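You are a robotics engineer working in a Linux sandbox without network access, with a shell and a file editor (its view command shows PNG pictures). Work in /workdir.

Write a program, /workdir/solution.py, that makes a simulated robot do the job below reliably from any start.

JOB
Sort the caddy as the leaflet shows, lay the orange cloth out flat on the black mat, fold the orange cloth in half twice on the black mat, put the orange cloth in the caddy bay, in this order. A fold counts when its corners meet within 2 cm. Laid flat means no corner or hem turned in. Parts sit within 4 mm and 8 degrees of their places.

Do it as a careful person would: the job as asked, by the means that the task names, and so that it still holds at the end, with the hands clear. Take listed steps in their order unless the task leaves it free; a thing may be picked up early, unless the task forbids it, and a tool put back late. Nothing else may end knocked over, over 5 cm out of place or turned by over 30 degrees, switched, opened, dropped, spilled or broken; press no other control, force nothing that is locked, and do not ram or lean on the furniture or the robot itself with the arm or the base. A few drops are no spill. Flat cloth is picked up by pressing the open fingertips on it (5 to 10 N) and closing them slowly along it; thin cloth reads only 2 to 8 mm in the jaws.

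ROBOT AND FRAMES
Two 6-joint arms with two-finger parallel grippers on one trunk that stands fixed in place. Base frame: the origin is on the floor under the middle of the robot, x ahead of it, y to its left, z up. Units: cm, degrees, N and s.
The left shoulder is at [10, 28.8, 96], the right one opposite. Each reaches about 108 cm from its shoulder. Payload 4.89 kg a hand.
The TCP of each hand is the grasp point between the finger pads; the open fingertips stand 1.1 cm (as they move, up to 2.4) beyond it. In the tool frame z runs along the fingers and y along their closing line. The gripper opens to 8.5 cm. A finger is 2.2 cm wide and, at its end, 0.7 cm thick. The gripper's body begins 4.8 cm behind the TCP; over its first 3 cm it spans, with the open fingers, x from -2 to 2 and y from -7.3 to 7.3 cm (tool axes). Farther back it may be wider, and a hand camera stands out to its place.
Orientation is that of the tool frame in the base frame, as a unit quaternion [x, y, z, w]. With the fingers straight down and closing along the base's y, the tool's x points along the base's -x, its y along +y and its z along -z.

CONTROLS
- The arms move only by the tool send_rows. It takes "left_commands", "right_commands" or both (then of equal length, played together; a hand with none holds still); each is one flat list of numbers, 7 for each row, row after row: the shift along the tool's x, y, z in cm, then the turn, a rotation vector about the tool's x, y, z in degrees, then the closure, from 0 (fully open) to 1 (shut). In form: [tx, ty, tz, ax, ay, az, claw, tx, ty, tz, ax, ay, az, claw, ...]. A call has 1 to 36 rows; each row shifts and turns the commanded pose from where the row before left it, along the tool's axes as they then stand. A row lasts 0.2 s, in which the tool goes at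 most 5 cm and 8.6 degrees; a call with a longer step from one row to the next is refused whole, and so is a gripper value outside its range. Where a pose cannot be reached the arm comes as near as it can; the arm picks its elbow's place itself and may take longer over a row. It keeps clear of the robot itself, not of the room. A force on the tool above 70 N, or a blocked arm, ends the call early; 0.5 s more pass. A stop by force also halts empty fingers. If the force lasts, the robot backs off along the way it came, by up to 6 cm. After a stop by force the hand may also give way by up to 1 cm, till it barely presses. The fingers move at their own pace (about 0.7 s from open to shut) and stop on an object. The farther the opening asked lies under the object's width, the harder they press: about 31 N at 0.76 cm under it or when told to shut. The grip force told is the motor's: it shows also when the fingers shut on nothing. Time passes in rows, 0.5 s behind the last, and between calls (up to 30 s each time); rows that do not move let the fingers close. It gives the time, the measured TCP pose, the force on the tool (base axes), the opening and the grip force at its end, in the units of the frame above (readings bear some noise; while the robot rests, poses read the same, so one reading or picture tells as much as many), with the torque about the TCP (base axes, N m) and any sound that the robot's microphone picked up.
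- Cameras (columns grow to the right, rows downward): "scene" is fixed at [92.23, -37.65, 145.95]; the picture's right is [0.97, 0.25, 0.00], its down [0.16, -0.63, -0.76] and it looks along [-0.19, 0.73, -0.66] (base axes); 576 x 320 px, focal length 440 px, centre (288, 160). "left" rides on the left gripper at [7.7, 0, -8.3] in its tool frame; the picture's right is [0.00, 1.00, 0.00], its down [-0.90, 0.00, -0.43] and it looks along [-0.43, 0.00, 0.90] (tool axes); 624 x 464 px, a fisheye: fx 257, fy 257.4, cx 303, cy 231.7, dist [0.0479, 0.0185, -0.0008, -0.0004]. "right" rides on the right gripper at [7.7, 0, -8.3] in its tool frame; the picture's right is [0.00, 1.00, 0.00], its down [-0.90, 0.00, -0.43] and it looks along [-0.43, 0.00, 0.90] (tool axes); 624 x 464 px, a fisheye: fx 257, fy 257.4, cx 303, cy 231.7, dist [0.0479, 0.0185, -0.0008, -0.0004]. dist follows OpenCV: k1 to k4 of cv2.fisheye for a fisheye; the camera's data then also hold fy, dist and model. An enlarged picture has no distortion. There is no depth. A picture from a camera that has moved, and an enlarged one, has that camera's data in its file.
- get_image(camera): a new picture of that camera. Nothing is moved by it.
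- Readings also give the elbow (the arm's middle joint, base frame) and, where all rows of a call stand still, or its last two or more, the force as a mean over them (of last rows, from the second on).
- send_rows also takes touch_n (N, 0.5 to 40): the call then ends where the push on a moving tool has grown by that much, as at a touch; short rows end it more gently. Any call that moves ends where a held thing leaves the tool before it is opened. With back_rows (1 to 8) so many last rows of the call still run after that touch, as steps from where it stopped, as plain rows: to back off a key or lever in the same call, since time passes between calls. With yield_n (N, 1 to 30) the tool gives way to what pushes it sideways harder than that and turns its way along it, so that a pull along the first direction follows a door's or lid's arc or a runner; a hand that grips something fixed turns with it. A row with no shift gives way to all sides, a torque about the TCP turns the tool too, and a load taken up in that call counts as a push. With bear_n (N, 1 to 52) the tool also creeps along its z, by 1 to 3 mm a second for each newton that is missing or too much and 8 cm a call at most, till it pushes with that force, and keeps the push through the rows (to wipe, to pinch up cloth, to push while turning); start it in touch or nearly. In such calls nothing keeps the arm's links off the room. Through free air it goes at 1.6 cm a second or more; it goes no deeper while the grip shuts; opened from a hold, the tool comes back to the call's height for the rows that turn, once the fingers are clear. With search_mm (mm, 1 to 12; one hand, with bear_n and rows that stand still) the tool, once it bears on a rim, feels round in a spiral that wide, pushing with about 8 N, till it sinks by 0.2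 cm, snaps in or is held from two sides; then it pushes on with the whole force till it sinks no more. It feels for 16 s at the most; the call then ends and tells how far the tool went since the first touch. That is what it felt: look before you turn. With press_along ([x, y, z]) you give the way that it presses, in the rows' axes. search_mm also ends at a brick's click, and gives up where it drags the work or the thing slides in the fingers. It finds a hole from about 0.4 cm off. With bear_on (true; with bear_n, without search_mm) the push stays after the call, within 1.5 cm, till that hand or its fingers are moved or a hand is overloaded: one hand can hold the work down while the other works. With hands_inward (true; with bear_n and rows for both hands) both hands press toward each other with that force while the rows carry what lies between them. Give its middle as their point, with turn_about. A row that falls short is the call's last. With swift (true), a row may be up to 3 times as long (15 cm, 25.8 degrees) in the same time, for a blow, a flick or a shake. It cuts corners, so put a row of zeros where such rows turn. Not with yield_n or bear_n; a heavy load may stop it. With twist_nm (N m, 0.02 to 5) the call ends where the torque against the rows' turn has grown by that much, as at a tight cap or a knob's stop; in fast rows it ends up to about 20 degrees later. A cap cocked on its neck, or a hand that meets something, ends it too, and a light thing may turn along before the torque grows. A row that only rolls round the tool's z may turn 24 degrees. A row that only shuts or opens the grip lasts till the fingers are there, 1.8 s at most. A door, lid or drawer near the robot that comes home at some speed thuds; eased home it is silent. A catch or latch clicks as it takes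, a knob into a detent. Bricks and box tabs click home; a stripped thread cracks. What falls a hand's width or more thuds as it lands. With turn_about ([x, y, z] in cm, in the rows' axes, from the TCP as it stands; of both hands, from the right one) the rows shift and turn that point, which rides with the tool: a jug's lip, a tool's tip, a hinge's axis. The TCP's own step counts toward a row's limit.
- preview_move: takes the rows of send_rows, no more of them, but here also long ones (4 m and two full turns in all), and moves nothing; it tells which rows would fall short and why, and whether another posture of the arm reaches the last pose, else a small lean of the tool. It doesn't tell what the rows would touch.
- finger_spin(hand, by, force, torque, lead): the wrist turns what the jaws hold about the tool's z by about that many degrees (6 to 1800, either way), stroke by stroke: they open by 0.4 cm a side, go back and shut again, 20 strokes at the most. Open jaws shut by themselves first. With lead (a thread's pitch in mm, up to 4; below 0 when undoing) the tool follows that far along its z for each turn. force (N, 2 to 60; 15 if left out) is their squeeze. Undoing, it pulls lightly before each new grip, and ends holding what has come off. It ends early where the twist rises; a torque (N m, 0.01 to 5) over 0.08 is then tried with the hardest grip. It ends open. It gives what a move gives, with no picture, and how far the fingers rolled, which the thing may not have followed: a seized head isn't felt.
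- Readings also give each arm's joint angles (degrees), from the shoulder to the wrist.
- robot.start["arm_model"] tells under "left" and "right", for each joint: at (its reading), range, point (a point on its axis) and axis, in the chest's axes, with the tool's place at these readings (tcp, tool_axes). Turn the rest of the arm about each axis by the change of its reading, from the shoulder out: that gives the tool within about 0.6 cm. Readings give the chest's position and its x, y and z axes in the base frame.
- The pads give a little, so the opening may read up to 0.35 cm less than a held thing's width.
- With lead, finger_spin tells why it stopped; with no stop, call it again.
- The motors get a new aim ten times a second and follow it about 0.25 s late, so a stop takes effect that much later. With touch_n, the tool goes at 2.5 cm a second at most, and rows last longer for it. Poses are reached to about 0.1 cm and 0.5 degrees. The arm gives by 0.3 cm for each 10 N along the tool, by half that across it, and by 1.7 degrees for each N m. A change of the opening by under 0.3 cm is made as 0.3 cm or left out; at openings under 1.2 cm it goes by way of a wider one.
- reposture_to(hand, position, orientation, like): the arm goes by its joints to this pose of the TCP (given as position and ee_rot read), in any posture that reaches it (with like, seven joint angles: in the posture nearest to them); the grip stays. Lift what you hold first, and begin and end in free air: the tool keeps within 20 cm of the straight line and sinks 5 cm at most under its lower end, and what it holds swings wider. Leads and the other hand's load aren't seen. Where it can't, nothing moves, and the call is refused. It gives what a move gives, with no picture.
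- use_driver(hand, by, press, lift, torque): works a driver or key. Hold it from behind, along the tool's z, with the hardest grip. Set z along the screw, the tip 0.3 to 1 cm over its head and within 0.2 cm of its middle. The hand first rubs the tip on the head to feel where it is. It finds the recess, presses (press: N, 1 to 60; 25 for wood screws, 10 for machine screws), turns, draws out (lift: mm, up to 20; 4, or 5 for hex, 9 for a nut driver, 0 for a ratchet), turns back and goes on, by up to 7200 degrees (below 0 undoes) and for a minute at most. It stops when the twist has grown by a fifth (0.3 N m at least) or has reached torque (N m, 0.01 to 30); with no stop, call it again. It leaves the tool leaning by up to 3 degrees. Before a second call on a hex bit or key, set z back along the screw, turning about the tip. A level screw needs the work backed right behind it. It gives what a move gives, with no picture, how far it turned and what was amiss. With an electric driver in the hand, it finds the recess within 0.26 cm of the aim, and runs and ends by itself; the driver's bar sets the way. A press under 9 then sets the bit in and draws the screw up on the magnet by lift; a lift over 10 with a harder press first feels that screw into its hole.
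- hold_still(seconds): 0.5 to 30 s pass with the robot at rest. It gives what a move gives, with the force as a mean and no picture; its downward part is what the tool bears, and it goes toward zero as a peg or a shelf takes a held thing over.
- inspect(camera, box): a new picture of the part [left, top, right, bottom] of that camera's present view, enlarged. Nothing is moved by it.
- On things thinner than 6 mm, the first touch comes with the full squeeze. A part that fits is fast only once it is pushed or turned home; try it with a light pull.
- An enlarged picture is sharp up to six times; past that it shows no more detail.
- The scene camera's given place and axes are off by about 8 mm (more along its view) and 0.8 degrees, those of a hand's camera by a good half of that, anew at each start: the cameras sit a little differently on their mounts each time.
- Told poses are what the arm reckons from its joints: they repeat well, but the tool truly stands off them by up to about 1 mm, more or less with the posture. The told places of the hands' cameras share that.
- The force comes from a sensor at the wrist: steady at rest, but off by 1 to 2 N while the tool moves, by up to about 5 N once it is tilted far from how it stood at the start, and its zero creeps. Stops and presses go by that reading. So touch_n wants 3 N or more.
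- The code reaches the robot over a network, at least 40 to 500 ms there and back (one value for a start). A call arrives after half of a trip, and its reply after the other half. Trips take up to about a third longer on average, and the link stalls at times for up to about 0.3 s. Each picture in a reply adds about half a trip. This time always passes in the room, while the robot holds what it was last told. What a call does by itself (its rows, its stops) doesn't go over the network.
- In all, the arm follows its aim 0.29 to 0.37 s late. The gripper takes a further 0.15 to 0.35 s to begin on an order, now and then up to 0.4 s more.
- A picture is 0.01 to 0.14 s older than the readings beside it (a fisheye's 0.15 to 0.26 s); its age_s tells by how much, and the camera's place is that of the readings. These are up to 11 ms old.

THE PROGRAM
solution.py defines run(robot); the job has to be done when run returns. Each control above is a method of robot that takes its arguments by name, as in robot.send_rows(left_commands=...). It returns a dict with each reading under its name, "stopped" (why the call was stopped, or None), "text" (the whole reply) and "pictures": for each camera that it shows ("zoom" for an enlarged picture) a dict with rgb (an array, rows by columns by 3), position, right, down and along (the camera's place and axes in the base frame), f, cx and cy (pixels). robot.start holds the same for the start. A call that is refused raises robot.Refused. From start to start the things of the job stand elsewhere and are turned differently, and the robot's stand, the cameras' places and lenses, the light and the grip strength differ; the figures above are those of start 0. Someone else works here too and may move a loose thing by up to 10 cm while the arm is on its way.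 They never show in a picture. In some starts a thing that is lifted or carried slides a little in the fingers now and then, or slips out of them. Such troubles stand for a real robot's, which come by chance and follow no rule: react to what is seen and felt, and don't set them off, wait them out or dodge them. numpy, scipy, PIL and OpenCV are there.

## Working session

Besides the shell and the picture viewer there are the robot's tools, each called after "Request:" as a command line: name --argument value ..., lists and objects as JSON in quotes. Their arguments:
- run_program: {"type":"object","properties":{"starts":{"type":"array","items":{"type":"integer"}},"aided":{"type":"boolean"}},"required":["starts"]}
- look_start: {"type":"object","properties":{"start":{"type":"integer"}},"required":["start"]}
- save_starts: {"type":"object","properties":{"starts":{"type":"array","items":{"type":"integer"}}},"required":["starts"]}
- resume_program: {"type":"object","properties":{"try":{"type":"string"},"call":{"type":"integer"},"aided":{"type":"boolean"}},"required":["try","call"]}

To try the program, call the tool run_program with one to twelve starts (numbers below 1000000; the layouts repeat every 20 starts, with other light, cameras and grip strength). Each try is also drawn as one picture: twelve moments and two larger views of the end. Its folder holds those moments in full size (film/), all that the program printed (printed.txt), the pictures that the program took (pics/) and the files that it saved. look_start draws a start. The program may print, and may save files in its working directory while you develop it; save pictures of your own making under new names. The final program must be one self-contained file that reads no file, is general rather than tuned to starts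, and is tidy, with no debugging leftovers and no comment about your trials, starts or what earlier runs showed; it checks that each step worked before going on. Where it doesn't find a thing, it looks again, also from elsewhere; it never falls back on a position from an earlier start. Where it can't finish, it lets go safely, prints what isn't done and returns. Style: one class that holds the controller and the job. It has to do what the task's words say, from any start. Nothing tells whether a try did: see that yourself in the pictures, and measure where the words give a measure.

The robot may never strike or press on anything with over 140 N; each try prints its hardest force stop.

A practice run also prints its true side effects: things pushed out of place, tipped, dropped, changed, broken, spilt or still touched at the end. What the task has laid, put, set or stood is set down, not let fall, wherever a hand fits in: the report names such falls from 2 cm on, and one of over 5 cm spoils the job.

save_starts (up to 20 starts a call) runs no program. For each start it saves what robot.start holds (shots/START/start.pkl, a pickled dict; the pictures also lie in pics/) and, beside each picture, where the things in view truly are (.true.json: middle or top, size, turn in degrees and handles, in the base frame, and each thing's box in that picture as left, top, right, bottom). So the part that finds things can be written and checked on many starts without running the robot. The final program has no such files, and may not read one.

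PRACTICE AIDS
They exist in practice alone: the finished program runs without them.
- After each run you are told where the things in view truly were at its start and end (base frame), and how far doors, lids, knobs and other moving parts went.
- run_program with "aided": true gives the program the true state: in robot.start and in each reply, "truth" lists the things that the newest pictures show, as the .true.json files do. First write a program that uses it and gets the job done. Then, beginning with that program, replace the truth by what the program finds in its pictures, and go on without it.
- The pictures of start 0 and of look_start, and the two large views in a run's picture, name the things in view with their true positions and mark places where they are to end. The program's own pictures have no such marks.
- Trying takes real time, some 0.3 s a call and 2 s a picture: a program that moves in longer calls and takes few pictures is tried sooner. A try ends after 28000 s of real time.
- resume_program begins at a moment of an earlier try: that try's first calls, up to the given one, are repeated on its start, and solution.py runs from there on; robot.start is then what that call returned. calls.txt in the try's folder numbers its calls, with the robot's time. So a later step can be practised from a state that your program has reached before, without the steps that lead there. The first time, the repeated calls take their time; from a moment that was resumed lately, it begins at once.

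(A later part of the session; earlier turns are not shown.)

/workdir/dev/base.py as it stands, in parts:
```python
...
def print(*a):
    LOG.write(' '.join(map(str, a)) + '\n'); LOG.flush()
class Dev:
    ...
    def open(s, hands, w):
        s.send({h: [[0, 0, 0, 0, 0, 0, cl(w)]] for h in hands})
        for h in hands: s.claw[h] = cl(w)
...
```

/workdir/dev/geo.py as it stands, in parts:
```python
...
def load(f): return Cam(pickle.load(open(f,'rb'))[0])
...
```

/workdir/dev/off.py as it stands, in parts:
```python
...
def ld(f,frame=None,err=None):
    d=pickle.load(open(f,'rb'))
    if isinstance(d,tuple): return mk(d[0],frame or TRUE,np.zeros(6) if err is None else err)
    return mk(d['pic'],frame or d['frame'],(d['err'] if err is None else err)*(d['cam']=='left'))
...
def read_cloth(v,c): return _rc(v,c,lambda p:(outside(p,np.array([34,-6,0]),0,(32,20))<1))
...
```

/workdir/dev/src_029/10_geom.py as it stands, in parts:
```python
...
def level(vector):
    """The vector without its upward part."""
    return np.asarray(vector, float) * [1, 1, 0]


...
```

```bash
cd /workdir && cat src/40_survey.py src/50_sort.py; cat /tmp/sum.py /tmp/f1.py /tmp/t11.py /tmp/t12.py; cat dev/last.sh
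```

```text
    # ------------------------------------------------------------ survey

    def set_frame(self, middle, yaw):
        self.origin = self.origin + self.axes @ middle
        self.axes = self.axes @ spin(yaw)

    def spot_mat(self):
        """Sets a rough frame from whichever camera shows the mat; its size tells its height."""
        square = (np.mean(MAT_SIZE),) * 2
        for camera in ('scene', 'left', 'right'):
            view = self.to_view(self.robot.get_image(camera=camera)['pictures'][camera])
            middle, yaw, score = max(
                (match_outline(view, np.array([60, 0, height]), square, 70, 1, range(0, 90, 9), is_black, 0.05)
                 for height in range(58, 92, 4)), key=lambda fit: fit[2])
            if score > 0.5:
                ahead = heading(middle) - 90
                return self.set_frame(middle, ahead + wrap(yaw - ahead, 90))
        raise RuntimeError('the black mat was not found')

    def survey(self):
        """Finds the mat and the table's edge, and learns how the left camera sits and tints."""
        self.park()
        self.spot_mat()
        view = self.look_down(0 * Z, 40, 27, yaw=-80)
        middle, yaw, score = max(
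            (match_outline(view, height * Z, MAT_SIZE, 9, 3, (-8, -4, 0, 4, 8), floor=0.05)
             for height in range(-7, 8)), key=lambda fit: fit[2])
        if score < 0.4:
            raise RuntimeError('the black mat was not found')
        self.set_frame(middle, yaw)
        views = []
        for yaw in (-85, 0, 90, 180):
            self.travel(27 * Z, attitude(yaw), FULL_OPENING)
            self.grip(FULL_OPENING)
            views.append(self.look(0 * Z, 20))
        views.append(self.look_down(-8 * Y, 25, 28, yaw=90))
        views.append(self.look_down(8 * X, 40, 32))
        self.mount_error, middle, yaw = fit_mat(views)
        views = [remount(view, self.mount_error) for view in views]
        views = [view._replace(origin=(view.origin - middle) @ spin(yaw), axes=spin(-yaw) @ view.axes)
                 for view in views]
        self.set_frame(middle, yaw)
        tint = np.median([plan(view, 0 * Z, 12, 2)[0].mean((0, 1)) for view in views], axis=0)
        self.gains = tint.mean() / tint
        line = np.outer(np.linspace(-12, 12, 25), X) - (MAT_SIZE[1] / 2 + 6.5) * Y - 0.2 * Z
        found, clear = trace_edge(views[-2], line, np.tile(Y, (25, 1)), 6)
        if clear.sum() < 10:
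            raise RuntimeError("the table's edge was not found")
        self.table_edge = np.median(found[clear, 1])
        return views

    # ------------------------------------------------------------ caddy

    def find_bay(self):
        """Finds the caddy's bay and which way the block with the holes lies from it."""
        def is_lined(rgb, places):
            return ndimage.uniform_filter((rgb.max(2) < 75) & (rgb[..., 1] > rgb[..., 2]), 30, float) > 0.4

        def woodiness(yaw):
            red, green, _ = cv2.split(plan(view, self.block_middle(yaw), BLOCK_LENGTH / 2, 4)[0] + 1.0)
            return np.mean((red > 1.28 * green) & (red < 1.7 * green))

        beside = (MAT_SIZE[0] + BAY_SIZE[0]) / 2 * X
        for middle in (beside, beside + 12 * (X - Y), beside + 12 * (X + Y), -beside):
            view = self.look_down(middle, 42, 26)
            middle, yaw, score = match_outline(view, middle + CADDY_TOP * Z, BAY_SIZE, 15, 3,
                                               range(0, 90, 4), is_lined, 0.08)
            if score > 0.4:
                break
        else:
            raise RuntimeError('the caddy was not found')
        view = self.look_down(middle, 40, 24)
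        self.bay, yaw, _ = match_outline(view, middle, BAY_SIZE, 2, 8, yaw + np.arange(-3, 4), floor=0.05)
        self.bay_yaw = wrap(max(yaw + np.arange(0, 360, 90), key=woodiness))
        self.rough_holes, self.holes = {}, {}
        return view

    def view_caddy(self):
        """A view of the whole caddy, which is sought anew if it is not where it was."""
        if self.bay is not None:
            view = self.look_down(self.bay, 40, 24)
            middle, _, score = match_outline(view, self.bay, BAY_SIZE, 1, 8, [self.bay_yaw], floor=0.05)
            log('bay again', middle - self.bay, score)
            if score > 0.4 and span(middle - self.bay) < 0.3:
                return view
        return self.find_bay()

    def block_middle(self, yaw):
        return level(self.bay) + spin(yaw) @ X * (BAY_SIZE[0] + BLOCK_LENGTH) / 2 + CADDY_TOP * Z

    def off_bay(self, points):
        return outside(points, self.bay, self.bay_yaw, BAY_SIZE)

    def off_caddy(self, points):
        block = outside(points, self.block_middle(self.bay_yaw), self.bay_yaw, (BLOCK_LENGTH, BAY_SIZE[1]))
        return np.minimum(self.off_bay(points), block) - CADDY_WALL

    def find_hole(self, part):
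        """The middle of the floor of the hole that fits a part, and its yaw, or None."""
        block = self.block_middle(self.bay_yaw)

        def in_block(rgb, places):
            return outside(places, block, self.bay_yaw, (BLOCK_LENGTH - 2, BAY_SIZE[1] - 2)) < 0

        if part not in self.rough_holes:
            view = self.look_down(block, 34, 11)
            for other in PARTS[PARTS.index(part):]:
                self.rough_holes[other] = match_outline(view, block, np.add(other.size, HOLE_PLAY), 11, 20,
                                                        self.bay_yaw + np.array([0, 90]), in_block)[:2]
        middle, yaw = self.rough_holes.pop(part)
        view = self.look_down(middle, 24, 4.5)
        middle, _, score = match_outline(view, middle, np.add(part.size, HOLE_PLAY), 1.2, 30, [yaw], floor=0.03)
        log('hole', middle, score)
        if score < 0.55:
            return None
        self.holes[part] = middle, yaw
        return middle - HOLE_DEPTH * Z, yaw

    # ------------------------------------------------------------ finding the parts

    def foot_at(self, point):
        """The place under point on which a part would stand."""
        if self.off_bay(point) < 0:
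            height = BAY_FLOOR
        elif self.off_caddy(point) < 0:
            height = CADDY_TOP
        else:
            height = 0 if outside(point, 0, 0, MAT_SIZE) < 0 else TABLE_TOP
        return level(point) + height * Z

    def spot_part(self, view, part):
        """Rough places where a part may stand, in the bay or round it; the likeliest first."""
        floor = level(self.bay) + BAY_FLOOR * Z
        if part.lid:
            rim, _, score = match_outline(view, floor + part.rim * Z, part.size, 22, 10,
                                          allowed=partial(may_stand, part), floor=0.03)
            return [self.foot_at(rim)] if score > 0.35 else []
        rgb, places = plan(view, floor + 0.7 * part.rim * Z, 24, 8)
        labels, _ = ndimage.label(ndimage.binary_opening(has_colour(rgb, part)))
        sizes = np.bincount(labels.ravel())
        patches = [(places[labels == label].mean(0), sizes[label])
                   for label in np.flatnonzero((sizes >= 25) & (sizes < 2500))]
        patches.sort(key=lambda patch: (self.off_bay(patch[0]) > 0.5, -patch[1]))
        return [self.foot_at(place) for place, _ in patches
                if self.off_bay(place) < 13 and place[1] > self.table_edge][:4]

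    def find_part(self, part, foot):
        """Where a part stands, seen from straight above a rough place: its foot and yaw, or None."""
        for _ in range(3):
            view = self.look_down(foot, 24, 5.5)
            rim, yaw, score = match_outline(view, foot + part.rim * Z, part.size, 2.5, 25,
                                            range(0, 180, 4) if len(part.size) > 1 else [0],
                                            partial(may_stand, part), 0.03)
            log('part', rim, yaw, score)
            if score < (0.3 if part.lid else 0.42):
                return None
            foot = rim - part.rim * Z
            if span(foot - view.origin) < 1.0:
                break
        return foot, yaw

    def is_seated(self, part):
        """Whether a part is seen standing in its hole."""
        if part not in self.holes:
            return False
        middle, yaw = self.holes[part]
        seen = self.find_part(part, middle - HOLE_DEPTH * Z)
        if seen is None or span(seen[0] - middle) > 0.35:
            return False
        log('seated', seen[0] - middle)
        self.places[part] = seen
        return len(part.size) == 1 or abs(wrap(seen[1] - yaw, 180)) < 8

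    # ------------------------------------------------------------ sorting

    def clearance(self, points, part):
        """The least distance of points from the other parts."""
        gaps = [np.maximum(outside(points, foot, yaw, other.size), points[..., 2] - foot[2] - other.height).min()
                for other, (foot, yaw) in self.places.items() if other != part]
        return min(gaps, default=np.inf)

    def plan_grip(self, part, start, goal):
        """The grip with the most room at both places: the TCP from the foot, axes, turn and width."""
        is_round = len(part.size) == 1
        turn = 0.0 if is_round else wrap(goal[1] - start[1], 180)
        yaws = np.arange(0, 360, 15) if is_round else start[1] + np.arange(0, 360, 90)
        options = []
        for yaw, pitch in itertools.product(yaws, (-12, -20, -26, -33)):
            width = part.size[-1 if abs(wrap(yaw - start[1], 180)) < 45 else 0]
            axes = attitude(yaw, pitch)
            tip = max(HOLE_DEPTH + 0.45, part.rim - 2.4) * Z
            offset = tip - axes[:, 2] * finger_length(width) + 1.1 * abs(axes[2, 0]) * Z
            offset -= level(offset) * 0.25
            room = min(self.clearance(foot + (offset + hand_shape(width + gap) @ axes.T) @ spin(angle).T, part)
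                       for foot, angle, gap in ((start[0], 0, 1.4), (goal[0], turn, 0.7)))
            merit = min(room, 0.7) - abs(wrap(yaw - 180)) / 400 - abs(pitch + 24) / 200
            options.append((merit, offset, axes, width))
        for merit, offset, axes, width in sorted(options, key=lambda option: -option[0]):
            if all(self.joints('left', foot + spin(angle) @ offset, spin(angle) @ axes) is not None
                   for foot, angle in ((start[0], 0), (goal[0], turn))):
                log('grip', merit, offset, heading(-axes[:, 0]), np.degrees(np.arcsin(axes[2, 0])), turn, width)
                return offset, axes, turn, width
        raise RuntimeError('the %s is out of reach' % part.name)

    def settle(self, position, axes):
        """Moves to a pose and trims off what the arm missed it by."""
        self.move((position, axes), step=1.5)
        for _ in range(2):
            if np.linalg.norm(self.pose()[0] - position) > 0.03:
                self.move((position, axes))

    def holds(self, width):
        return abs(self.opening() - width + 0.15) < 0.35

    def seat(self, end, axes, width):
        """Lowers the held part into its hole, feeling round if it meets the rim; True once it is in."""
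        ahead, above = unit(level(axes[:, 0])), HOLE_DEPTH + 1.1
        for along, across in ((-0.06, 0), (-0.2, 0), (0.08, 0), (-0.06, 0.12), (-0.06, -0.12), (-0.35, 0),
                              (0.22, 0), (-0.5, 0), (0.36, 0)):
            aim = end + along * ahead + across * axes[:, 1]
            self.settle(aim + above * Z, axes)
            if not self.holds(width):
                log('lost', self.opening(), self.state['left_grip_force'], self.pose()[0][2] - end[2])
                break
            self.move((aim - 0.5 * Z, axes), step=0.2, touch_n=4)
            height = self.pose()[0][2] - end[2]
            log('down', along, across, height, self.state['left_contact_force'], self.opening())
            if height < 1.1:
                return True
            above = max(height, HOLE_DEPTH) + 0.4
            self.shift((above - height) * Z, step=0.5)
        return False

    def move_part(self, part, start, goal):
        """Takes a part from start to its hole; one that will not go in is put back."""
        offset, axes, turn, width = self.plan_grip(part, start, goal)
        position, rise = start[0] + offset, (part.height - offset[2] + 2.8) * Z
        self.travel(position + rise, axes, width + 1.4, height=max(13, position[2] + rise[2]))
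        if self.move((position, axes), step=0.5, touch_n=5):
            self.settle(position, axes)
            self.grip(width - 0.8)
            self.grip(0)
            log('held', self.pose()[0] - position, self.opening(), self.state['left_grip_force'])
        if self.holds(width):
            offset = self.pose()[0] - start[0]
            offset -= axes[:, 1] * (offset @ axes[:, 1])
            load = np.vstack([offset + hand_shape(width) @ axes.T, outline(part.size, 16)[0] @ spin(start[1]).T])
            for height in np.arange(CADDY_TOP + 1.1, 11, 0.5):
                way = np.linspace(level(start[0]), level(goal[0]), 25) + height * Z
                if self.clearance(way[:, None] + load, part) > 0.5:
                    break
            turned, end = spin(turn) @ axes, goal[0] + spin(turn) @ offset
            route = (way[0] + offset, axes), (end + (height - goal[0][2]) * Z, turned)
            self.move(*route, step=2)
            log('carried', height, self.opening(), self.state['left_contact_force'])
            if self.holds(width) and not self.seat(end, turned, width) and self.holds(width):
                log('put back')
                self.move(*route[::-1], step=2)
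                self.move((position - 0.3 * Z, axes), step=0.3, touch_n=4)
        self.grip(max(width + 0.7, self.opening()))
        self.shift(rise, step=1.5)

    def sort_part(self, part):
        """Puts a part into its hole and sees that it is there, in several tries if need be."""
        for attempt in range(5):
            view = self.view_caddy()
            for other in PARTS[PARTS.index(part) + 1:]:
                for foot in self.spot_part(view, other)[:1]:
                    self.places[other] = foot, self.bay_yaw
            feet = self.spot_part(view, part)
            if attempt:
                feet += self.spot_part(self.look_down(self.bay + 9 * spin(100 * attempt) @ X, 40, 30), part)
            log(part.name, np.array(feet))
            goal = self.find_hole(part)
            start = next(filter(None, (self.find_part(part, foot) for foot in feet)), None) if goal else None
            if start:
                self.move_part(part, start, goal)
            if self.is_seated(part):
                return
        raise RuntimeError('the %s could not be put into its hole' % part.name)
import sys,re,numpy as np,itertools
for d in sys.argv[1:]:
    out=[]; mis=''
    for l in open(d+'/log.txt'):
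        l=l.strip(); w=l.split()
        if l.startswith('pinch'): out.append('P'+'/'.join(re.findall(r', ([\d.]+)\)',l)))
        elif l.startswith('true cloth'):
            c=np.array(eval(l[11:l.index(']]')+2])); D=[np.linalg.norm(a-b) for a,b in itertools.combinations(c,2)]; D.sort()
            mis='(m%.1f)'%D[-1] if D[-1]<12 else '(m%.1f)'%D[1] if D[1]<8 else ''
        elif l.startswith('cloth area'): out.append('| A'+w[2]+mis); mis=''
        elif l.startswith('down'):
            if float(w[3])>0.35 or w[1:3]!=['-0.06','0']: out.append('down%s,%s:%s'%tuple(w[1:4]))
        elif l.startswith('pull'): out.append('pull'+w[1])
        elif l.startswith('centre'): out.append('c'+w[1])
        elif l.startswith('sweep'): out.append('sweep')
        elif l.startswith('edge grip'): out.append('E'+w[2])
        elif l.startswith('overhang'): out.append('o'+w[1])
        elif l.startswith('fold '):
            if min(map(float,w[2:]))<.12: out.append(l)
        elif l.startswith('state'):
            if w[1]!='0': out.append('[%sx%s b%s]'%tuple(w[-3:]))
        elif re.match(r'(yellow|blue|white|green|red|pink|purple) ',l): out.append(w[0][0])
        elif 'pic p' in l or l.startswith(('true','File','^','~','j.','Trace','strip','self.','raise','hole','part','grip','held','carried','seated','bay again','frame','square','over bay','snap','TRIAL')) or not l: pass
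        else: out.append(l[:90])
    print(d.split('start')[1]+':',' '.join(out))
# per try: bottom-minus-top corner offsets after fold 1, spread after fold 2 and at the end
import sys,numpy as np
for d in sys.argv[1:]:
    L=[l.strip() for l in open(d+'/log.txt')]; T=[(i,np.array(eval(l[11:l.index(']]')+2]))) for i,l in enumerate(L) if l.startswith('true cloth')]
    f=[i for i,l in enumerate(L) if l.startswith('fold 1')]
    if not f: continue
    before=[c for i,c in T if i<f[-1]][-1]; after=[c for i,c in T if i>f[-1]]
    m=before.mean(0); o=sorted(range(4),key=lambda k:(before[k,1]>m[1],before[k,0]>m[0]))  # nl nr fl fr
    s=d.split('start')[1].rjust(4)+' '
    for n,c in enumerate(after):
        c=c[o]
        if np.linalg.norm(c[0]-c[2])>10:
            if n==0: s+='near %s far %s '%((c[1]-c[0])[:2].round(1).tolist(),(c[3]-c[2])[:2].round(1).tolist())
        else: s+='| '+' '.join('%.1f,%.1f'%tuple((c[k]-c[2])[:2]) for k in (3,0,1))+' (%.1f) '%max(np.linalg.norm(a-b) for a in c for b in c)
    print(s)
# t8.py cols scale runprefix [skip]: cloth pictures of the tries, one row a try
exec(open('/workdir/dev/off.py').read())
import re
cols=int(sys.argv[1]); s=float(sys.argv[2]); skip=int(sys.argv[3]); ims=[]
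for d in sys.argv[4:]:
    L=open(d+'/log.txt').read().split('\n'); row=[]; last=None
    for l in L:
        m=re.search(r'pic (p\d+)',l)
        if m: last=m.group(1)
        if 'cloth area' in l: row.append(last)
    row=row[skip:][:int(os.environ.get('N',cols))]
    for p in row:
        f=d+'/'+p+'.pkl'; D=pickle.load(open(f,'rb')); v=ld(f)
        g=D.get('gains',np.ones(3)); v=v._replace(rgb=np.clip(v.rgb*g,0,255).astype(np.uint8))
        ce=level(v.origin)+.15*Z
        ims.append(draw(v,ce,read_cloth(v,ce),s,R=21,txt=d.split('start')[1]+' '+p,T=D['truth']))
    ims+=[np.zeros((5,5,3),np.uint8)]*(-len(ims)%cols if row else cols)
sheet(ims,cols)
# t12.py cols scale cx cy R pkls: plan views
exec(open('/workdir/dev/off.py').read())
cols=int(sys.argv[1]); s=float(sys.argv[2]); ce=np.array([float(sys.argv[3]),float(sys.argv[4]),0.2]); R=float(sys.argv[5]); ims=[]
for f in sys.argv[6:]:
    D=pickle.load(open(f,'rb')); ims.append(draw(ld(f),ce,None,s,R=R,txt=f[-8:-4],T=D['truth']))
sheet(ims,cols)
# prints the folders of the newest run
n=$(ls -d /workdir/runs/* | sort | tail -1 | sed 's/_start.*//'); ls -d ${n}_* | sort -V
```

```bash
cd /workdir && ls runs | tail -30; ls runs/034_start2 2>/dev/null | head -40; cat runs/032_start2/log.txt | head -40; cat dev/off.py; python3 -c "
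import json;d=json.load(open('shots/0/pics/000_scene.true.json'))
t=d['things'] if isinstance(d,dict) else d
for x in t:
    if 'cloth' in x['name']: print(x)
"
```

```text
030_start0
030_start10
030_start13
030_start16
030_start17
030_start18
030_start19
030_start3
030_start4
030_start5
030_start6
030_start7
031_start0
031_start16
031_start17
031_start19
031_start4
031_start5
031_start6
031_start7
032_start0
032_start1
032_start2
032_start3
032_start4
032_start5
032_start6
032_start7
033_start2
034_start2
calls.txt
film
film.png
log.txt
p001.pkl
p002.pkl
p003.pkl
p004.pkl
p005.pkl
pics
printed.txt
solution.py
  #2 pic p001 scene
  #5 pic p002 left
  #8 pic p003 left
  #11 pic p004 left
  #14 pic p005 left
  #17 pic p006 left
  #20 pic p007 left
  #23 pic p008 left
  #26 pic p009 left
  #29 pic p010 left
  #32 pic p011 left
     true cloth [[20.4, 22.0, 0.1], [21.3, 7.6, 0.1], [35.9, 10.1, 0.1], [35.2, 23.4, 0.2]] 0.32 5.8
     cloth area 0.31 [28.16, 15.24, -0.05] corners [35.5, 10.0]:3.9 [37.8, 16.9]:3.7 [35.3, 23.9]:1.6 [19.8, 22.3]:4.2 [18.0, 16.8]:6.2 [21.3, 7.7]:2.7 t 55.0 wall 8875
sweep [21.32, 7.74, -0.05]
  #41 pic p012 left
     true cloth [[-14.7, 8.7, 0.3], [-13.7, -14.9, 0.3], [12.7, -5.1, 0.3], [-0.7, 18.9, 0.4]] 0.82 2.7
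     cloth area 0.8 [-2.92, 1.2, 0.15] corners [13.0, -5.1]:0.2 [-0.7, 19.6]:0.8 [-18.6, 5.7]:0.5 [-13.7, -15.0]:0.5 t 83.8 wall 8949
pull 1 [12.98, -5.11, 0.15] 6.07
  #49 pic p013 left
     true cloth [[-8.9, 6.8, 0.3], [-13.2, -15.8, 0.3], [15.0, -17.3, 0.3], [11.4, 10.3, 0.4]] 0.85 2.8
     cloth area 0.83 [2.17, -4.83, 0.15] corners [15.2, -17.3]:0.3 [11.5, 10.7]:0.3 [-11.9, 5.1]:0.5 [-13.4, -15.8]:0.4 t 100.5 wall 8984
pull 3 [-11.88, 5.13, 0.15] 8.02
  #57 pic p014 left
     true cloth [[-13.4, 18.7, 0.3], [-23.0, -1.2, 0.3], [3.0, -11.4, 0.3], [7.2, 16.1, 0.4]] 0.85 2.4
     cloth area 0.83 [-5.66, 4.13, 0.15] corners [3.2, -11.4]:0.3 [7.4, 16.4]:0.4 [-16.9, 17.9]:0.5 [-23.0, -1.2]:0.8 t 116.5 wall 9021
pull 1 [3.18, -11.43, 0.15] 7.0
  #65 pic p015 left
     true cloth [[-7.7, 8.3, 0.3], [-12.8, -13.9, 0.3], [15.0, -17.5, 0.3], [13.0, 10.3, 0.4]] 0.86 2.6
     cloth area 0.84 [2.82, -4.2, 0.15] corners [15.1, -17.4]:0.3 [13.1, 10.7]:0.3 [-10.9, 6.8]:0.4 [-13.1, -14.0]:0.5 t 133.4 wall 9056
pull 2 [13.11, 10.68, 0.15] 6.84
  #73 pic p016 left
     true cloth [[-5.7, 13.9, 0.3], [-9.3, -8.5, 0.3], [17.9, -9.6, 0.1], [14.7, 18.1, 0.3]] 0.86 2.6
     cloth area 0.83 [5.47, 2.64, 0.15] corners [17.0, -9.7]:0.6 [14.8, 18.7]:0.4 [-8.7, 12.3]:0.5 [-9.5, -8.5]:0.5 t 152.9 wall 9096
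pull 0 [-9.52, -8.52, 0.15] 9.63
  #81 pic p017 left
     true cloth [[-13.0, 5.9, 0.3], [-16.4, -17.1, 0.3], [11.7, -15.9, 0.3], [6.0, 11.3, 0.3]] 0.86 2.7
     cloth area 0.84 [-1.94, -4.84, 0.15] corners [11.9, -15.9]:0.3 [6.1, 11.8]:0.3 [-16.0, 4.5]:0.6 [-16.6, -17.2]:0.6 t 174.4 wall 9139
pull 2 [6.14, 11.77, 0.15] 4.89
  #89 pic p018 left
     true cloth [[-5.8, 15.6, 0.3], [-11.6, -6.6, 0.3], [16.3, -9.9, 0.3], [14.8, 18.0, 0.3]] 0.86 2.6
import pickle,time,glob,os,sys
W='/workdir/'
src=''.join(open(f).read() for f in sorted(glob.glob(W+'src/[0-9]*.py')))
exec(compile(src,'src','exec'))
TRUE=(np.array([66.5,44.6,74.2]),spin(-45))
def mk(p,frame=TRUE,err=np.zeros(6)):
    j=Job.__new__(Job); j.origin,j.axes=frame; return j.to_view(p,err)
def ld(f,frame=None,err=None):
    d=pickle.load(open(f,'rb'))
    if isinstance(d,tuple): return mk(d[0],frame or TRUE,np.zeros(6) if err is None else err)
    return mk(d['pic'],frame or d['frame'],(d['err'] if err is None else err)*(d['cam']=='left'))
def sheet(ims,cols,out=W+'v/m.png'):
    H=max(a.shape[0] for a in ims); Wd=max(a.shape[1] for a in ims)
    ims=[np.pad(a,((0,H-a.shape[0]),(0,Wd-a.shape[1]),(0,0))) for a in ims]
    while len(ims)%cols: ims.append(ims[0]*0)
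    cv2.imwrite(out,np.vstack([np.hstack(ims[i:i+cols]) for i in range(0,len(ims),cols)])[:,:,::-1])
np.set_printoptions(precision=2,suppress=True,linewidth=200)
_rc=read_cloth
def read_cloth(v,c): return _rc(v,c,lambda p:(outside(p,np.array([34,-6,0]),0,(32,20))<1))
def draw(v,centre,c,s=7,R=24,txt='',T=None):
    rgb=plan(v,centre,R,s)[0][::-1].copy()
    P=lambda p:(int(round((p[0]-centre[0]+R)*s)),int(round((R-p[1]+centre[1])*s)))
    if c is not None:
        cv2.polylines(rgb,[np.array([P(p) for p in c.edge])],True,(0,255,255),1)
        for k in c.corners:
            cv2.circle(rgb,P(k.place),3,(0,0,255),-1); cv2.putText(rgb,'%.1f'%k.flaw,P(k.place-k.inward*1.5-1.5*X),0,.4,(255,255,0))
        txt+=' A%.2f'%(c.area/CLOTH_SIDE**2)
    for t in (T.get('things',[]) if isinstance(T,dict) else T or []):
        if t['name']=='orange cloth':
            txt+=' T%.2f'%t['lies_open']
            for q in t['own_corners']: cv2.circle(rgb,P((np.array(q)-TRUE[0])@TRUE[1]),5,(0,255,0),1)
    cv2.putText(rgb,txt,(3,13),0,.42,(255,255,255),2);cv2.putText(rgb,txt,(3,13),0,.42,(0,0,0)); return rgb
{'name': 'orange cloth', 'centre': [96.6, 35.7, 75.6], 'corners': [[99.2, 26.5, 74.1], [108.1, 36.4, 74.2], [96.6, 45.8, 74.1], [87.1, 35.0, 74.1]], 'top_z': 80.0, 'own_corners': [[96.6, 45.8, 74.1], [87.1, 35.0, 74.1], [99.2, 26.5, 74.1], [108.1, 36.4, 74.2]], 'lies_open': 0.32, 'box': [344, 163, 437, 232]}
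```

```bash
cd /workdir && python3 /tmp/t12.py 3 14 28 15 15 runs/032_start2/p011.pkl runs/032_start3/p011.pkl runs/032_start4/p011.pkl; ls runs/034_start2/*.pkl
```

```text
runs/034_start2/p001.pkl
runs/034_start2/p002.pkl
runs/034_start2/p003.pkl
runs/034_start2/p004.pkl
runs/034_start2/p005.pkl
```

View /workdir/v/m.png

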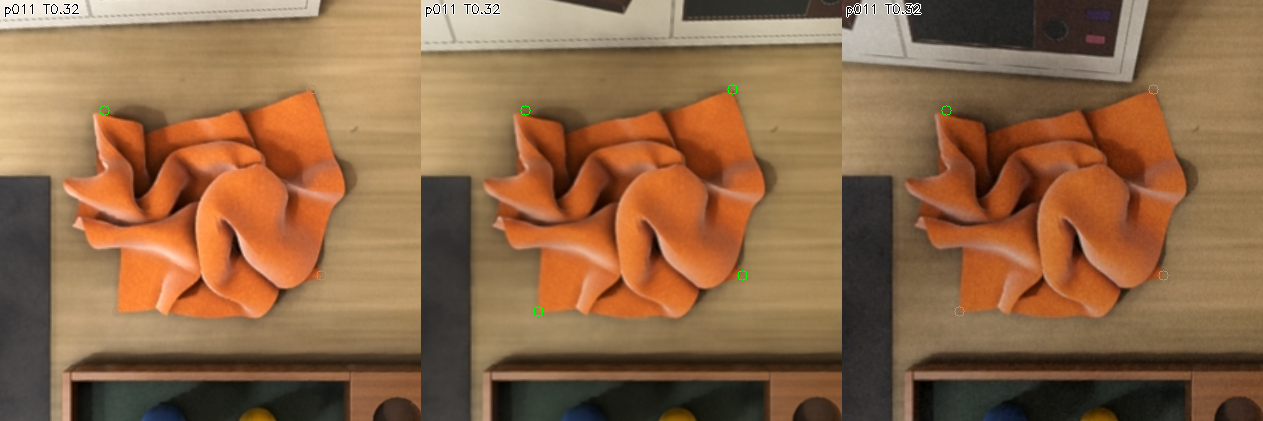

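```bash
cd /workdir && for f in runs/02[5-9]*/log.txt runs/03[0-2]*/log.txt; do grep -m1 'cloth area' $f | sed 's/.*corners//; s/ t .*//'; done | head -70; cat > /tmp/t13.py <<'E'
exec(open('/workdir/dev/off.py').read())
v=ld('/workdir/runs/032_start2/p011.pkl'); c=read_cloth(v,level(v.origin)+.15*Z)
for k in c.corners: print(k.place,k.inward,k.flaw)
E
python3 /tmp/t13.py
```

```text
 [32.9, 8.9]:3.9 [33.8, 9.6]:3.2 [35.7, 10.3]:3.0 [37.9, 16.5]:3.7 [35.2, 23.6]:2.2 [19.9, 22.0]:5.0 [18.5, 16.4]:5.9 [21.4, 7.7]:2.5
 [32.9, 8.8]:3.8 [35.6, 10.3]:3.1 [38.0, 16.6]:3.5 [35.3, 23.7]:2.1 [20.0, 22.2]:4.8 [18.5, 16.6]:5.6 [21.4, 7.8]:2.3
 [32.6, 8.2]:4.3 [33.9, 9.6]:2.9 [35.5, 10.2]:2.8 [38.0, 16.6]:3.7 [35.3, 23.6]:2.0 [19.9, 22.1]:5.0 [18.5, 16.6]:5.7 [21.4, 7.8]:2.4
 [32.9, 8.7]:4.0 [33.7, 9.6]:3.0 [35.6, 10.2]:2.8 [38.0, 16.5]:3.7 [35.3, 23.6]:2.2 [19.9, 22.1]:4.9 [18.4, 16.6]:5.7 [21.4, 7.7]:2.4
 [32.8, 8.6]:3.9 [33.8, 9.7]:3.2 [35.6, 10.3]:3.0 [37.7, 16.6]:5.7 [35.2, 23.7]:2.2 [19.9, 22.1]:5.1 [18.4, 16.6]:5.9 [21.6, 8.0]:3.4 [23.9, 8.1]:4.9 [25.2, 7.8]:4.0
 [32.8, 8.7]:4.2 [33.8, 9.7]:3.2 [35.6, 10.2]:3.0 [37.8, 16.9]:4.0 [35.2, 23.6]:2.1 [19.9, 22.1]:4.8 [18.5, 16.6]:6.0 [21.4, 7.8]:2.2
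 [32.9, 8.9]:4.4 [35.6, 10.3]:3.1 [37.9, 16.7]:3.8 [35.2, 23.7]:2.3 [19.9, 22.2]:5.1 [18.5, 16.6]:6.0 [21.6, 8.0]:3.5 [24.0, 8.2]:4.9 [25.2, 7.7]:3.9
 [32.9, 8.9]:3.9 [34.3, 9.4]:3.0 [35.5, 10.2]:3.2 [37.8, 16.8]:3.7 [35.2, 23.7]:2.2 [19.9, 22.1]:5.0 [18.6, 16.7]:6.0 [21.4, 7.8]:2.4
 [32.9, 9.3]:3.9 [33.9, 9.6]:3.0 [35.5, 10.2]:2.8 [35.2, 23.7]:2.0 [19.9, 22.2]:4.7 [18.5, 16.5]:5.6 [21.4, 7.8]:2.3
 [32.7, 8.8]:4.2 [34.1, 9.2]:3.1 [35.2, 9.9]:2.8 [37.6, 16.6]:5.8 [35.2, 23.7]:1.9 [19.8, 22.2]:4.9 [18.5, 16.5]:6.5 [21.3, 7.8]:2.4
 [32.8, 8.6]:3.8 [33.8, 9.6]:3.2 [35.5, 10.2]:3.2 [37.9, 16.5]:3.7 [35.2, 23.6]:2.2 [19.9, 22.1]:4.9 [18.4, 16.4]:6.1 [21.4, 7.7]:2.4
 [32.9, 8.7]:4.0 [33.9, 9.6]:3.1 [35.5, 10.2]:3.1 [38.0, 16.6]:3.3 [35.2, 23.7]:2.1 [19.9, 22.2]:4.8 [18.5, 16.5]:5.8 [21.4, 7.7]:2.2
 [32.8, 8.8]:3.9 [35.6, 10.3]:2.9 [37.6, 16.5]:6.5 [35.2, 23.6]:2.2 [19.9, 22.1]:5.0 [18.5, 16.6]:6.0 [21.4, 7.8]:2.3
 [32.8, 8.8]:3.9 [35.6, 10.3]:3.2 [37.9, 16.5]:3.4 [35.2, 23.6]:2.2 [19.9, 22.2]:5.0 [18.5, 16.5]:6.2 [21.4, 7.5]:2.5
 [33.0, 8.9]:4.0 [33.9, 9.6]:3.1 [35.7, 10.3]:3.1 [37.7, 16.5]:6.4 [35.3, 23.6]:1.9 [19.9, 22.2]:4.9 [18.5, 16.6]:5.8 [21.4, 7.6]:2.3
 [32.9, 9.0]:3.8 [33.7, 9.6]:3.0 [35.6, 10.3]:2.8 [37.6, 16.4]:6.3 [35.2, 23.6]:2.1 [19.9, 22.2]:4.9 [18.5, 16.6]:6.1 [21.4, 7.7]:2.3
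 [32.8, 8.9]:3.8 [33.7, 9.7]:3.2 [35.4, 9.7]:2.8 [35.2, 23.7]:2.3 [19.9, 22.1]:5.2 [18.5, 16.7]:6.0 [21.4, 7.7]:2.3
 [32.9, 8.9]:4.1 [33.9, 9.6]:3.1 [35.5, 10.2]:3.1 [37.6, 16.3]:4.9 [35.2, 23.6]:2.1 [19.9, 22.1]:4.7 [18.5, 16.7]:5.8 [21.4, 7.8]:2.3
 [32.8, 8.7]:4.4 [35.6, 10.3]:3.0 [37.9, 16.7]:3.8 [35.2, 23.7]:2.2 [19.9, 22.1]:5.0 [18.6, 16.7]:6.0 [21.4, 7.8]:2.4
 [32.9, 8.9]:3.9 [33.8, 9.6]:3.1 [35.6, 10.3]:3.2 [37.8, 16.9]:3.8 [35.2, 23.7]:2.1 [19.9, 22.1]:4.9 [18.5, 16.7]:5.7 [21.4, 7.8]:2.4
 [32.8, 8.6]:4.2 [33.9, 9.6]:3.0 [35.6, 10.2]:2.9 [35.3, 23.7]:2.0 [19.9, 22.2]:4.7 [18.5, 16.5]:5.7 [21.4, 7.8]:2.3
 [35.4, 10.2]:5.2 [35.2, 23.7]:1.9 [19.9, 22.1]:5.1 [18.6, 16.7]:6.1 [21.4, 7.9]:2.5
 [32.9, 8.9]:3.6 [35.6, 10.2]:3.2 [37.9, 16.6]:3.9 [35.2, 23.6]:2.3 [19.9, 22.1]:4.9 [18.4, 16.5]:5.8 [21.4, 7.8]:2.6
 [32.9, 9.0]:4.1 [33.8, 9.7]:3.2 [35.7, 10.3]:3.1 [38.0, 16.6]:3.2 [35.3, 23.6]:2.1 [19.9, 22.2]:4.9 [18.5, 16.6]:5.7 [21.4, 7.8]:2.3
 [32.8, 8.6]:4.1 [35.6, 10.2]:2.9 [37.6, 16.5]:6.5 [35.2, 23.7]:2.2 [19.9, 22.0]:4.9 [18.5, 16.7]:5.9 [19.6, 12.7]:8.2 [21.4, 7.7]:2.2
 [32.8, 8.7]:4.0 [35.5, 10.2]:3.1 [37.8, 16.7]:3.6 [35.2, 23.6]:2.3 [19.9, 22.1]:4.9 [18.5, 16.5]:6.2 [21.7, 7.9]:3.6 [23.9, 8.0]:4.4 [25.3, 7.7]:3.9
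 [32.8, 8.6]:4.2 [33.7, 9.6]:3.0 [35.6, 10.2]:2.7 [37.9, 16.8]:3.8 [35.3, 23.6]:2.0 [19.9, 22.1]:5.1 [18.6, 16.6]:6.1 [21.4, 7.6]:2.3
 [32.8, 8.7]:3.8 [33.9, 9.5]:3.1 [35.7, 10.3]:2.8 [36.6, 15.3]:1.3 [30.2, 22.0]:3.0 [19.9, 22.1]:4.9 [18.4, 16.5]:5.7 [21.4, 7.7]:2.3
 [32.6, 8.5]:4.0 [33.9, 9.7]:3.3 [35.5, 10.3]:3.0 [35.2, 23.7]:2.3 [19.8, 22.1]:5.1 [18.4, 16.5]:5.9 [21.5, 7.4]:3.0 [24.0, 8.2]:5.4 [25.1, 7.8]:3.8
 [32.9, 8.9]:4.1 [33.8, 9.7]:3.2 [35.7, 10.2]:3.0 [37.8, 16.9]:3.8 [35.3, 23.6]:2.1 [19.9, 22.1]:4.7 [18.5, 16.6]:6.0 [21.4, 7.8]:2.3
 [32.8, 8.8]:4.3 [35.6, 10.3]:3.3 [37.9, 16.7]:3.9 [35.2, 23.6]:2.3 [19.9, 22.1]:5.1 [18.6, 16.6]:6.4 [21.4, 7.8]:2.5
 [32.8, 8.8]:4.0 [33.8, 9.7]:3.1 [35.6, 10.3]:3.0 [37.6, 16.3]:6.8 [35.2, 23.7]:2.1 [19.9, 22.1]:4.9 [18.5, 16.6]:5.9 [21.4, 7.7]:2.3
 [32.8, 8.7]:3.9 [33.9, 9.6]:3.0 [35.5, 10.2]:2.9 [35.2, 23.7]:2.0 [19.9, 22.1]:4.8 [18.5, 16.6]:5.4 [21.4, 7.7]:2.2
 [32.9, 9.2]:4.1 [34.1, 9.4]:3.0 [35.2, 9.8]:3.0 [37.6, 16.4]:5.9 [35.2, 23.7]:1.9 [19.9, 22.1]:5.1 [18.5, 16.6]:6.4 [21.5, 8.0]:2.6
 [32.9, 8.9]:3.9 [35.6, 10.2]:3.3 [37.9, 16.5]:3.7 [35.2, 23.6]:2.2 [19.9, 22.0]:4.9 [18.4, 16.5]:6.1 [21.4, 7.8]:2.4
 [32.8, 8.9]:3.7 [33.9, 9.7]:3.1 [35.6, 10.3]:3.0 [37.9, 16.6]:3.3 [35.2, 23.7]:2.1 [19.9, 22.2]:5.0 [18.5, 16.6]:5.9 [21.4, 7.8]:2.3
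 [32.7, 8.5]:4.2 [33.8, 9.7]:3.0 [35.6, 10.3]:3.0 [37.7, 16.5]:4.9 [35.3, 23.6]:2.0 [19.9, 22.1]:4.9 [18.5, 16.6]:5.8 [21.4, 7.8]:2.4
 [32.8, 8.6]:3.9 [33.9, 9.6]:3.0 [35.3, 9.7]:2.8 [37.7, 16.4]:4.6 [35.3, 23.6]:2.1 [19.9, 22.1]:4.8 [18.5, 16.6]:6.0 [21.4, 7.8]:2.3
 [32.8, 8.6]:3.9 [33.7, 9.8]:3.3 [35.4, 9.6]:2.9 [37.7, 16.6]:6.2 [35.2, 23.6]:2.3 [19.9, 22.1]:5.3 [18.6, 16.7]:6.1 [21.4, 7.8]:2.4
 [32.8, 8.6]:4.0 [33.8, 9.7]:3.2 [35.6, 10.3]:3.2 [37.9, 16.6]:3.7 [35.2, 23.6]:2.1 [19.9, 22.0]:4.8 [18.6, 16.6]:6.2 [21.4, 7.7]:2.3
 [32.8, 8.7]:4.1 [35.2, 9.7]:3.1 [37.9, 16.6]:3.7 [35.2, 23.6]:2.2 [19.9, 22.1]:5.3 [18.5, 16.6]:6.3 [21.4, 7.5]:2.9
 [32.9, 8.9]:3.9 [33.8, 9.6]:3.1 [35.6, 10.3]:3.2 [35.2, 23.6]:2.1 [19.9, 22.2]:4.8 [18.4, 16.5]:5.8 [21.4, 7.7]:2.3
 [32.8, 8.6]:3.9 [33.7, 9.7]:3.0 [35.6, 10.2]:2.8 [35.3, 23.7]:2.0 [19.9, 22.1]:4.7 [18.6, 16.7]:5.7 [21.4, 7.7]:2.2
 [31.3, 7.3]:6.0 [35.5, 10.0]:3.7 [37.8, 16.8]:3.4 [35.3, 23.9]:1.6 [19.8, 22.3]:3.9 [17.9, 16.8]:6.1 [21.4, 7.7]:2.4
 [31.4, 7.3]:6.0 [35.5, 10.2]:4.1 [37.7, 16.8]:3.7 [35.2, 23.9]:1.7 [19.9, 22.2]:4.1 [17.5, 17.2]:6.6 [21.2, 7.8]:2.4
 [35.5, 10.1]:4.0 [37.8, 16.8]:3.6 [35.3, 23.8]:1.8 [20.0, 22.2]:4.2 [17.6, 17.2]:6.6 [21.4, 7.8]:2.6
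 [31.5, 7.3]:6.1 [35.4, 10.0]:4.5 [37.8, 16.8]:3.7 [35.3, 23.9]:1.8 [19.8, 22.3]:4.3 [17.9, 17.0]:5.9 [21.3, 7.7]:2.7
 [35.5, 10.1]:3.8 [37.7, 16.8]:3.7 [35.3, 23.9]:1.7 [19.8, 22.3]:3.9 [17.8, 17.0]:5.6 [21.3, 7.7]:2.4
 [32.0, 7.6]:6.5 [35.4, 10.0]:4.0 [37.7, 16.8]:3.8 [35.3, 23.9]:1.7 [19.8, 22.2]:4.2 [17.9, 16.7]:6.6 [21.4, 7.8]:2.5
 [35.5, 10.0]:4.1 [37.7, 16.2]:4.2 [35.3, 23.8]:1.8 [20.0, 22.2]:4.4 [18.1, 16.8]:6.5 [21.3, 7.7]:2.7
 [35.5, 10.0]:4.0 [37.8, 16.8]:3.4 [35.3, 23.9]:1.7 [19.8, 22.3]:4.2 [17.9, 16.9]:5.9 [21.3, 7.7]:2.5
 [35.5, 10.0]:3.8 [37.8, 16.8]:3.6 [35.3, 23.9]:1.7 [19.8, 22.3]:3.9 [17.9, 16.8]:6.2 [21.3, 7.7]:2.6
 [35.4, 10.0]:4.3 [37.7, 16.8]:3.9 [35.3, 23.9]:1.7 [19.8, 22.2]:4.2 [18.0, 16.9]:6.4 [21.3, 7.8]:2.7
 [35.5, 10.1]:3.9 [37.8, 16.7]:3.6 [35.3, 23.9]:1.7 [20.0, 22.2]:4.1 [17.7, 17.1]:7.0 [21.3, 7.8]:2.4
 [31.6, 7.3]:5.8 [35.4, 10.1]:4.1 [37.7, 16.8]:3.7 [35.3, 24.0]:1.6 [19.8, 22.4]:4.2 [17.8, 16.9]:5.9 [21.3, 7.8]:2.4
 [35.5, 10.0]:4.0 [37.8, 16.8]:3.6 [35.3, 23.9]:1.7 [19.9, 22.3]:4.2 [18.0, 16.8]:6.3 [21.3, 7.7]:2.7
 [35.6, 10.1]:3.7 [37.8, 16.8]:3.8 [35.3, 23.8]:1.7 [19.8, 22.3]:3.8 [18.0, 16.7]:5.8 [21.4, 7.7]:2.4
 [32.1, 7.5]:6.2 [35.6, 10.0]:3.5 [37.8, 16.8]:3.9 [35.3, 24.0]:1.8 [19.8, 22.4]:4.0 [17.9, 17.0]:5.9 [21.3, 7.8]:2.4
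 [32.0, 7.6]:6.6 [35.5, 10.0]:4.1 [37.8, 17.0]:3.9 [35.3, 23.9]:1.7 [19.9, 22.3]:4.0 [18.0, 17.1]:6.0 [21.3, 7.8]:2.6
 [32.0, 7.6]:6.7 [35.5, 10.0]:3.7 [37.7, 16.8]:3.7 [35.3, 23.9]:1.7 [19.8, 22.2]:4.1 [17.9, 16.7]:6.1 [21.4, 7.8]:2.6
 [31.4, 7.4]:6.0 [35.4, 10.1]:3.9 [37.7, 16.8]:3.6 [35.3, 23.9]:1.9 [24.3, 20.9]:4.1 [23.5, 21.1]:3.8 [19.8, 22.3]:3.0 [18.0, 17.0]:5.2 [21.3, 7.8]:2.7
 [35.6, 10.0]:3.6 [37.8, 16.9]:3.8 [35.4, 23.8]:1.7 [19.9, 22.2]:4.1 [18.0, 16.6]:6.4 [21.3, 7.7]:2.4
 [35.5, 10.1]:4.0 [37.8, 16.9]:3.7 [35.3, 23.9]:1.9 [19.9, 22.2]:4.4 [18.0, 16.7]:6.5 [21.2, 7.8]:2.6
 [32.0, 7.5]:6.5 [35.4, 10.0]:4.0 [37.7, 16.8]:3.8 [35.3, 23.9]:1.7 [19.8, 22.2]:4.0 [18.0, 17.0]:6.0 [21.3, 7.7]:2.6
 [35.4, 10.0]:4.2 [37.7, 16.7]:3.7 [35.3, 23.9]:1.8 [19.8, 22.1]:4.3 [18.0, 16.9]:6.5 [21.2, 7.8]:3.0
 [31.6, 7.3]:6.0 [35.4, 10.0]:4.1 [37.7, 16.9]:3.8 [35.3, 23.8]:1.8 [19.9, 22.2]:4.2 [18.0, 16.7]:6.4 [21.3, 7.7]:2.7
 [35.6, 10.0]:3.4 [37.9, 16.9]:3.7 [35.4, 23.9]:1.7 [19.9, 22.2]:3.5 [17.5, 17.2]:6.1 [21.3, 7.7]:2.5
 [32.0, 7.6]:6.5 [35.4, 10.0]:4.1 [37.8, 16.9]:3.8 [35.3, 23.9]:1.7 [19.9, 22.2]:4.0 [18.0, 16.7]:6.6 [21.2, 7.7]:2.6
 [35.4, 10.0]:4.0 [37.7, 17.0]:3.8 [35.3, 23.9]:1.7 [23.9, 20.4]:4.2 [23.2, 19.1]:6.2 [23.5, 21.1]:3.6 [19.7, 22.3]:3.1 [17.9, 16.8]:5.1 [21.3, 7.8]:2.7
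 [32.0, 7.6]:6.4 [35.6, 10.1]:3.4 [37.8, 16.8]:3.4 [35.3, 23.9]:1.7 [19.9, 22.2]:4.1 [18.0, 16.9]:6.1 [21.2, 7.7]:2.5
[31.47  7.29  0.15] [-0.39  0.92 -0.  ] 6.035610505325509
[35.36  9.92  0.15] [-0.72  0.69  0.  ] 4.296747389231191
[37.75 16.84  0.15] [-1.    0.04 -0.  ] 3.794281079941013
[35.34 23.88  0.15] [-0.43 -0.9   0.  ] 1.54716122321639
[19.85 22.18  0.15] [ 0.58 -0.82 -0.  ] 3.9723746859491795
[17.92 16.89  0.15] [ 0.93 -0.38  0.  ] 5.959054451585632
[21.24  7.64  0.15] [0.71 0.7  0.  ] 2.6458661634827583
```

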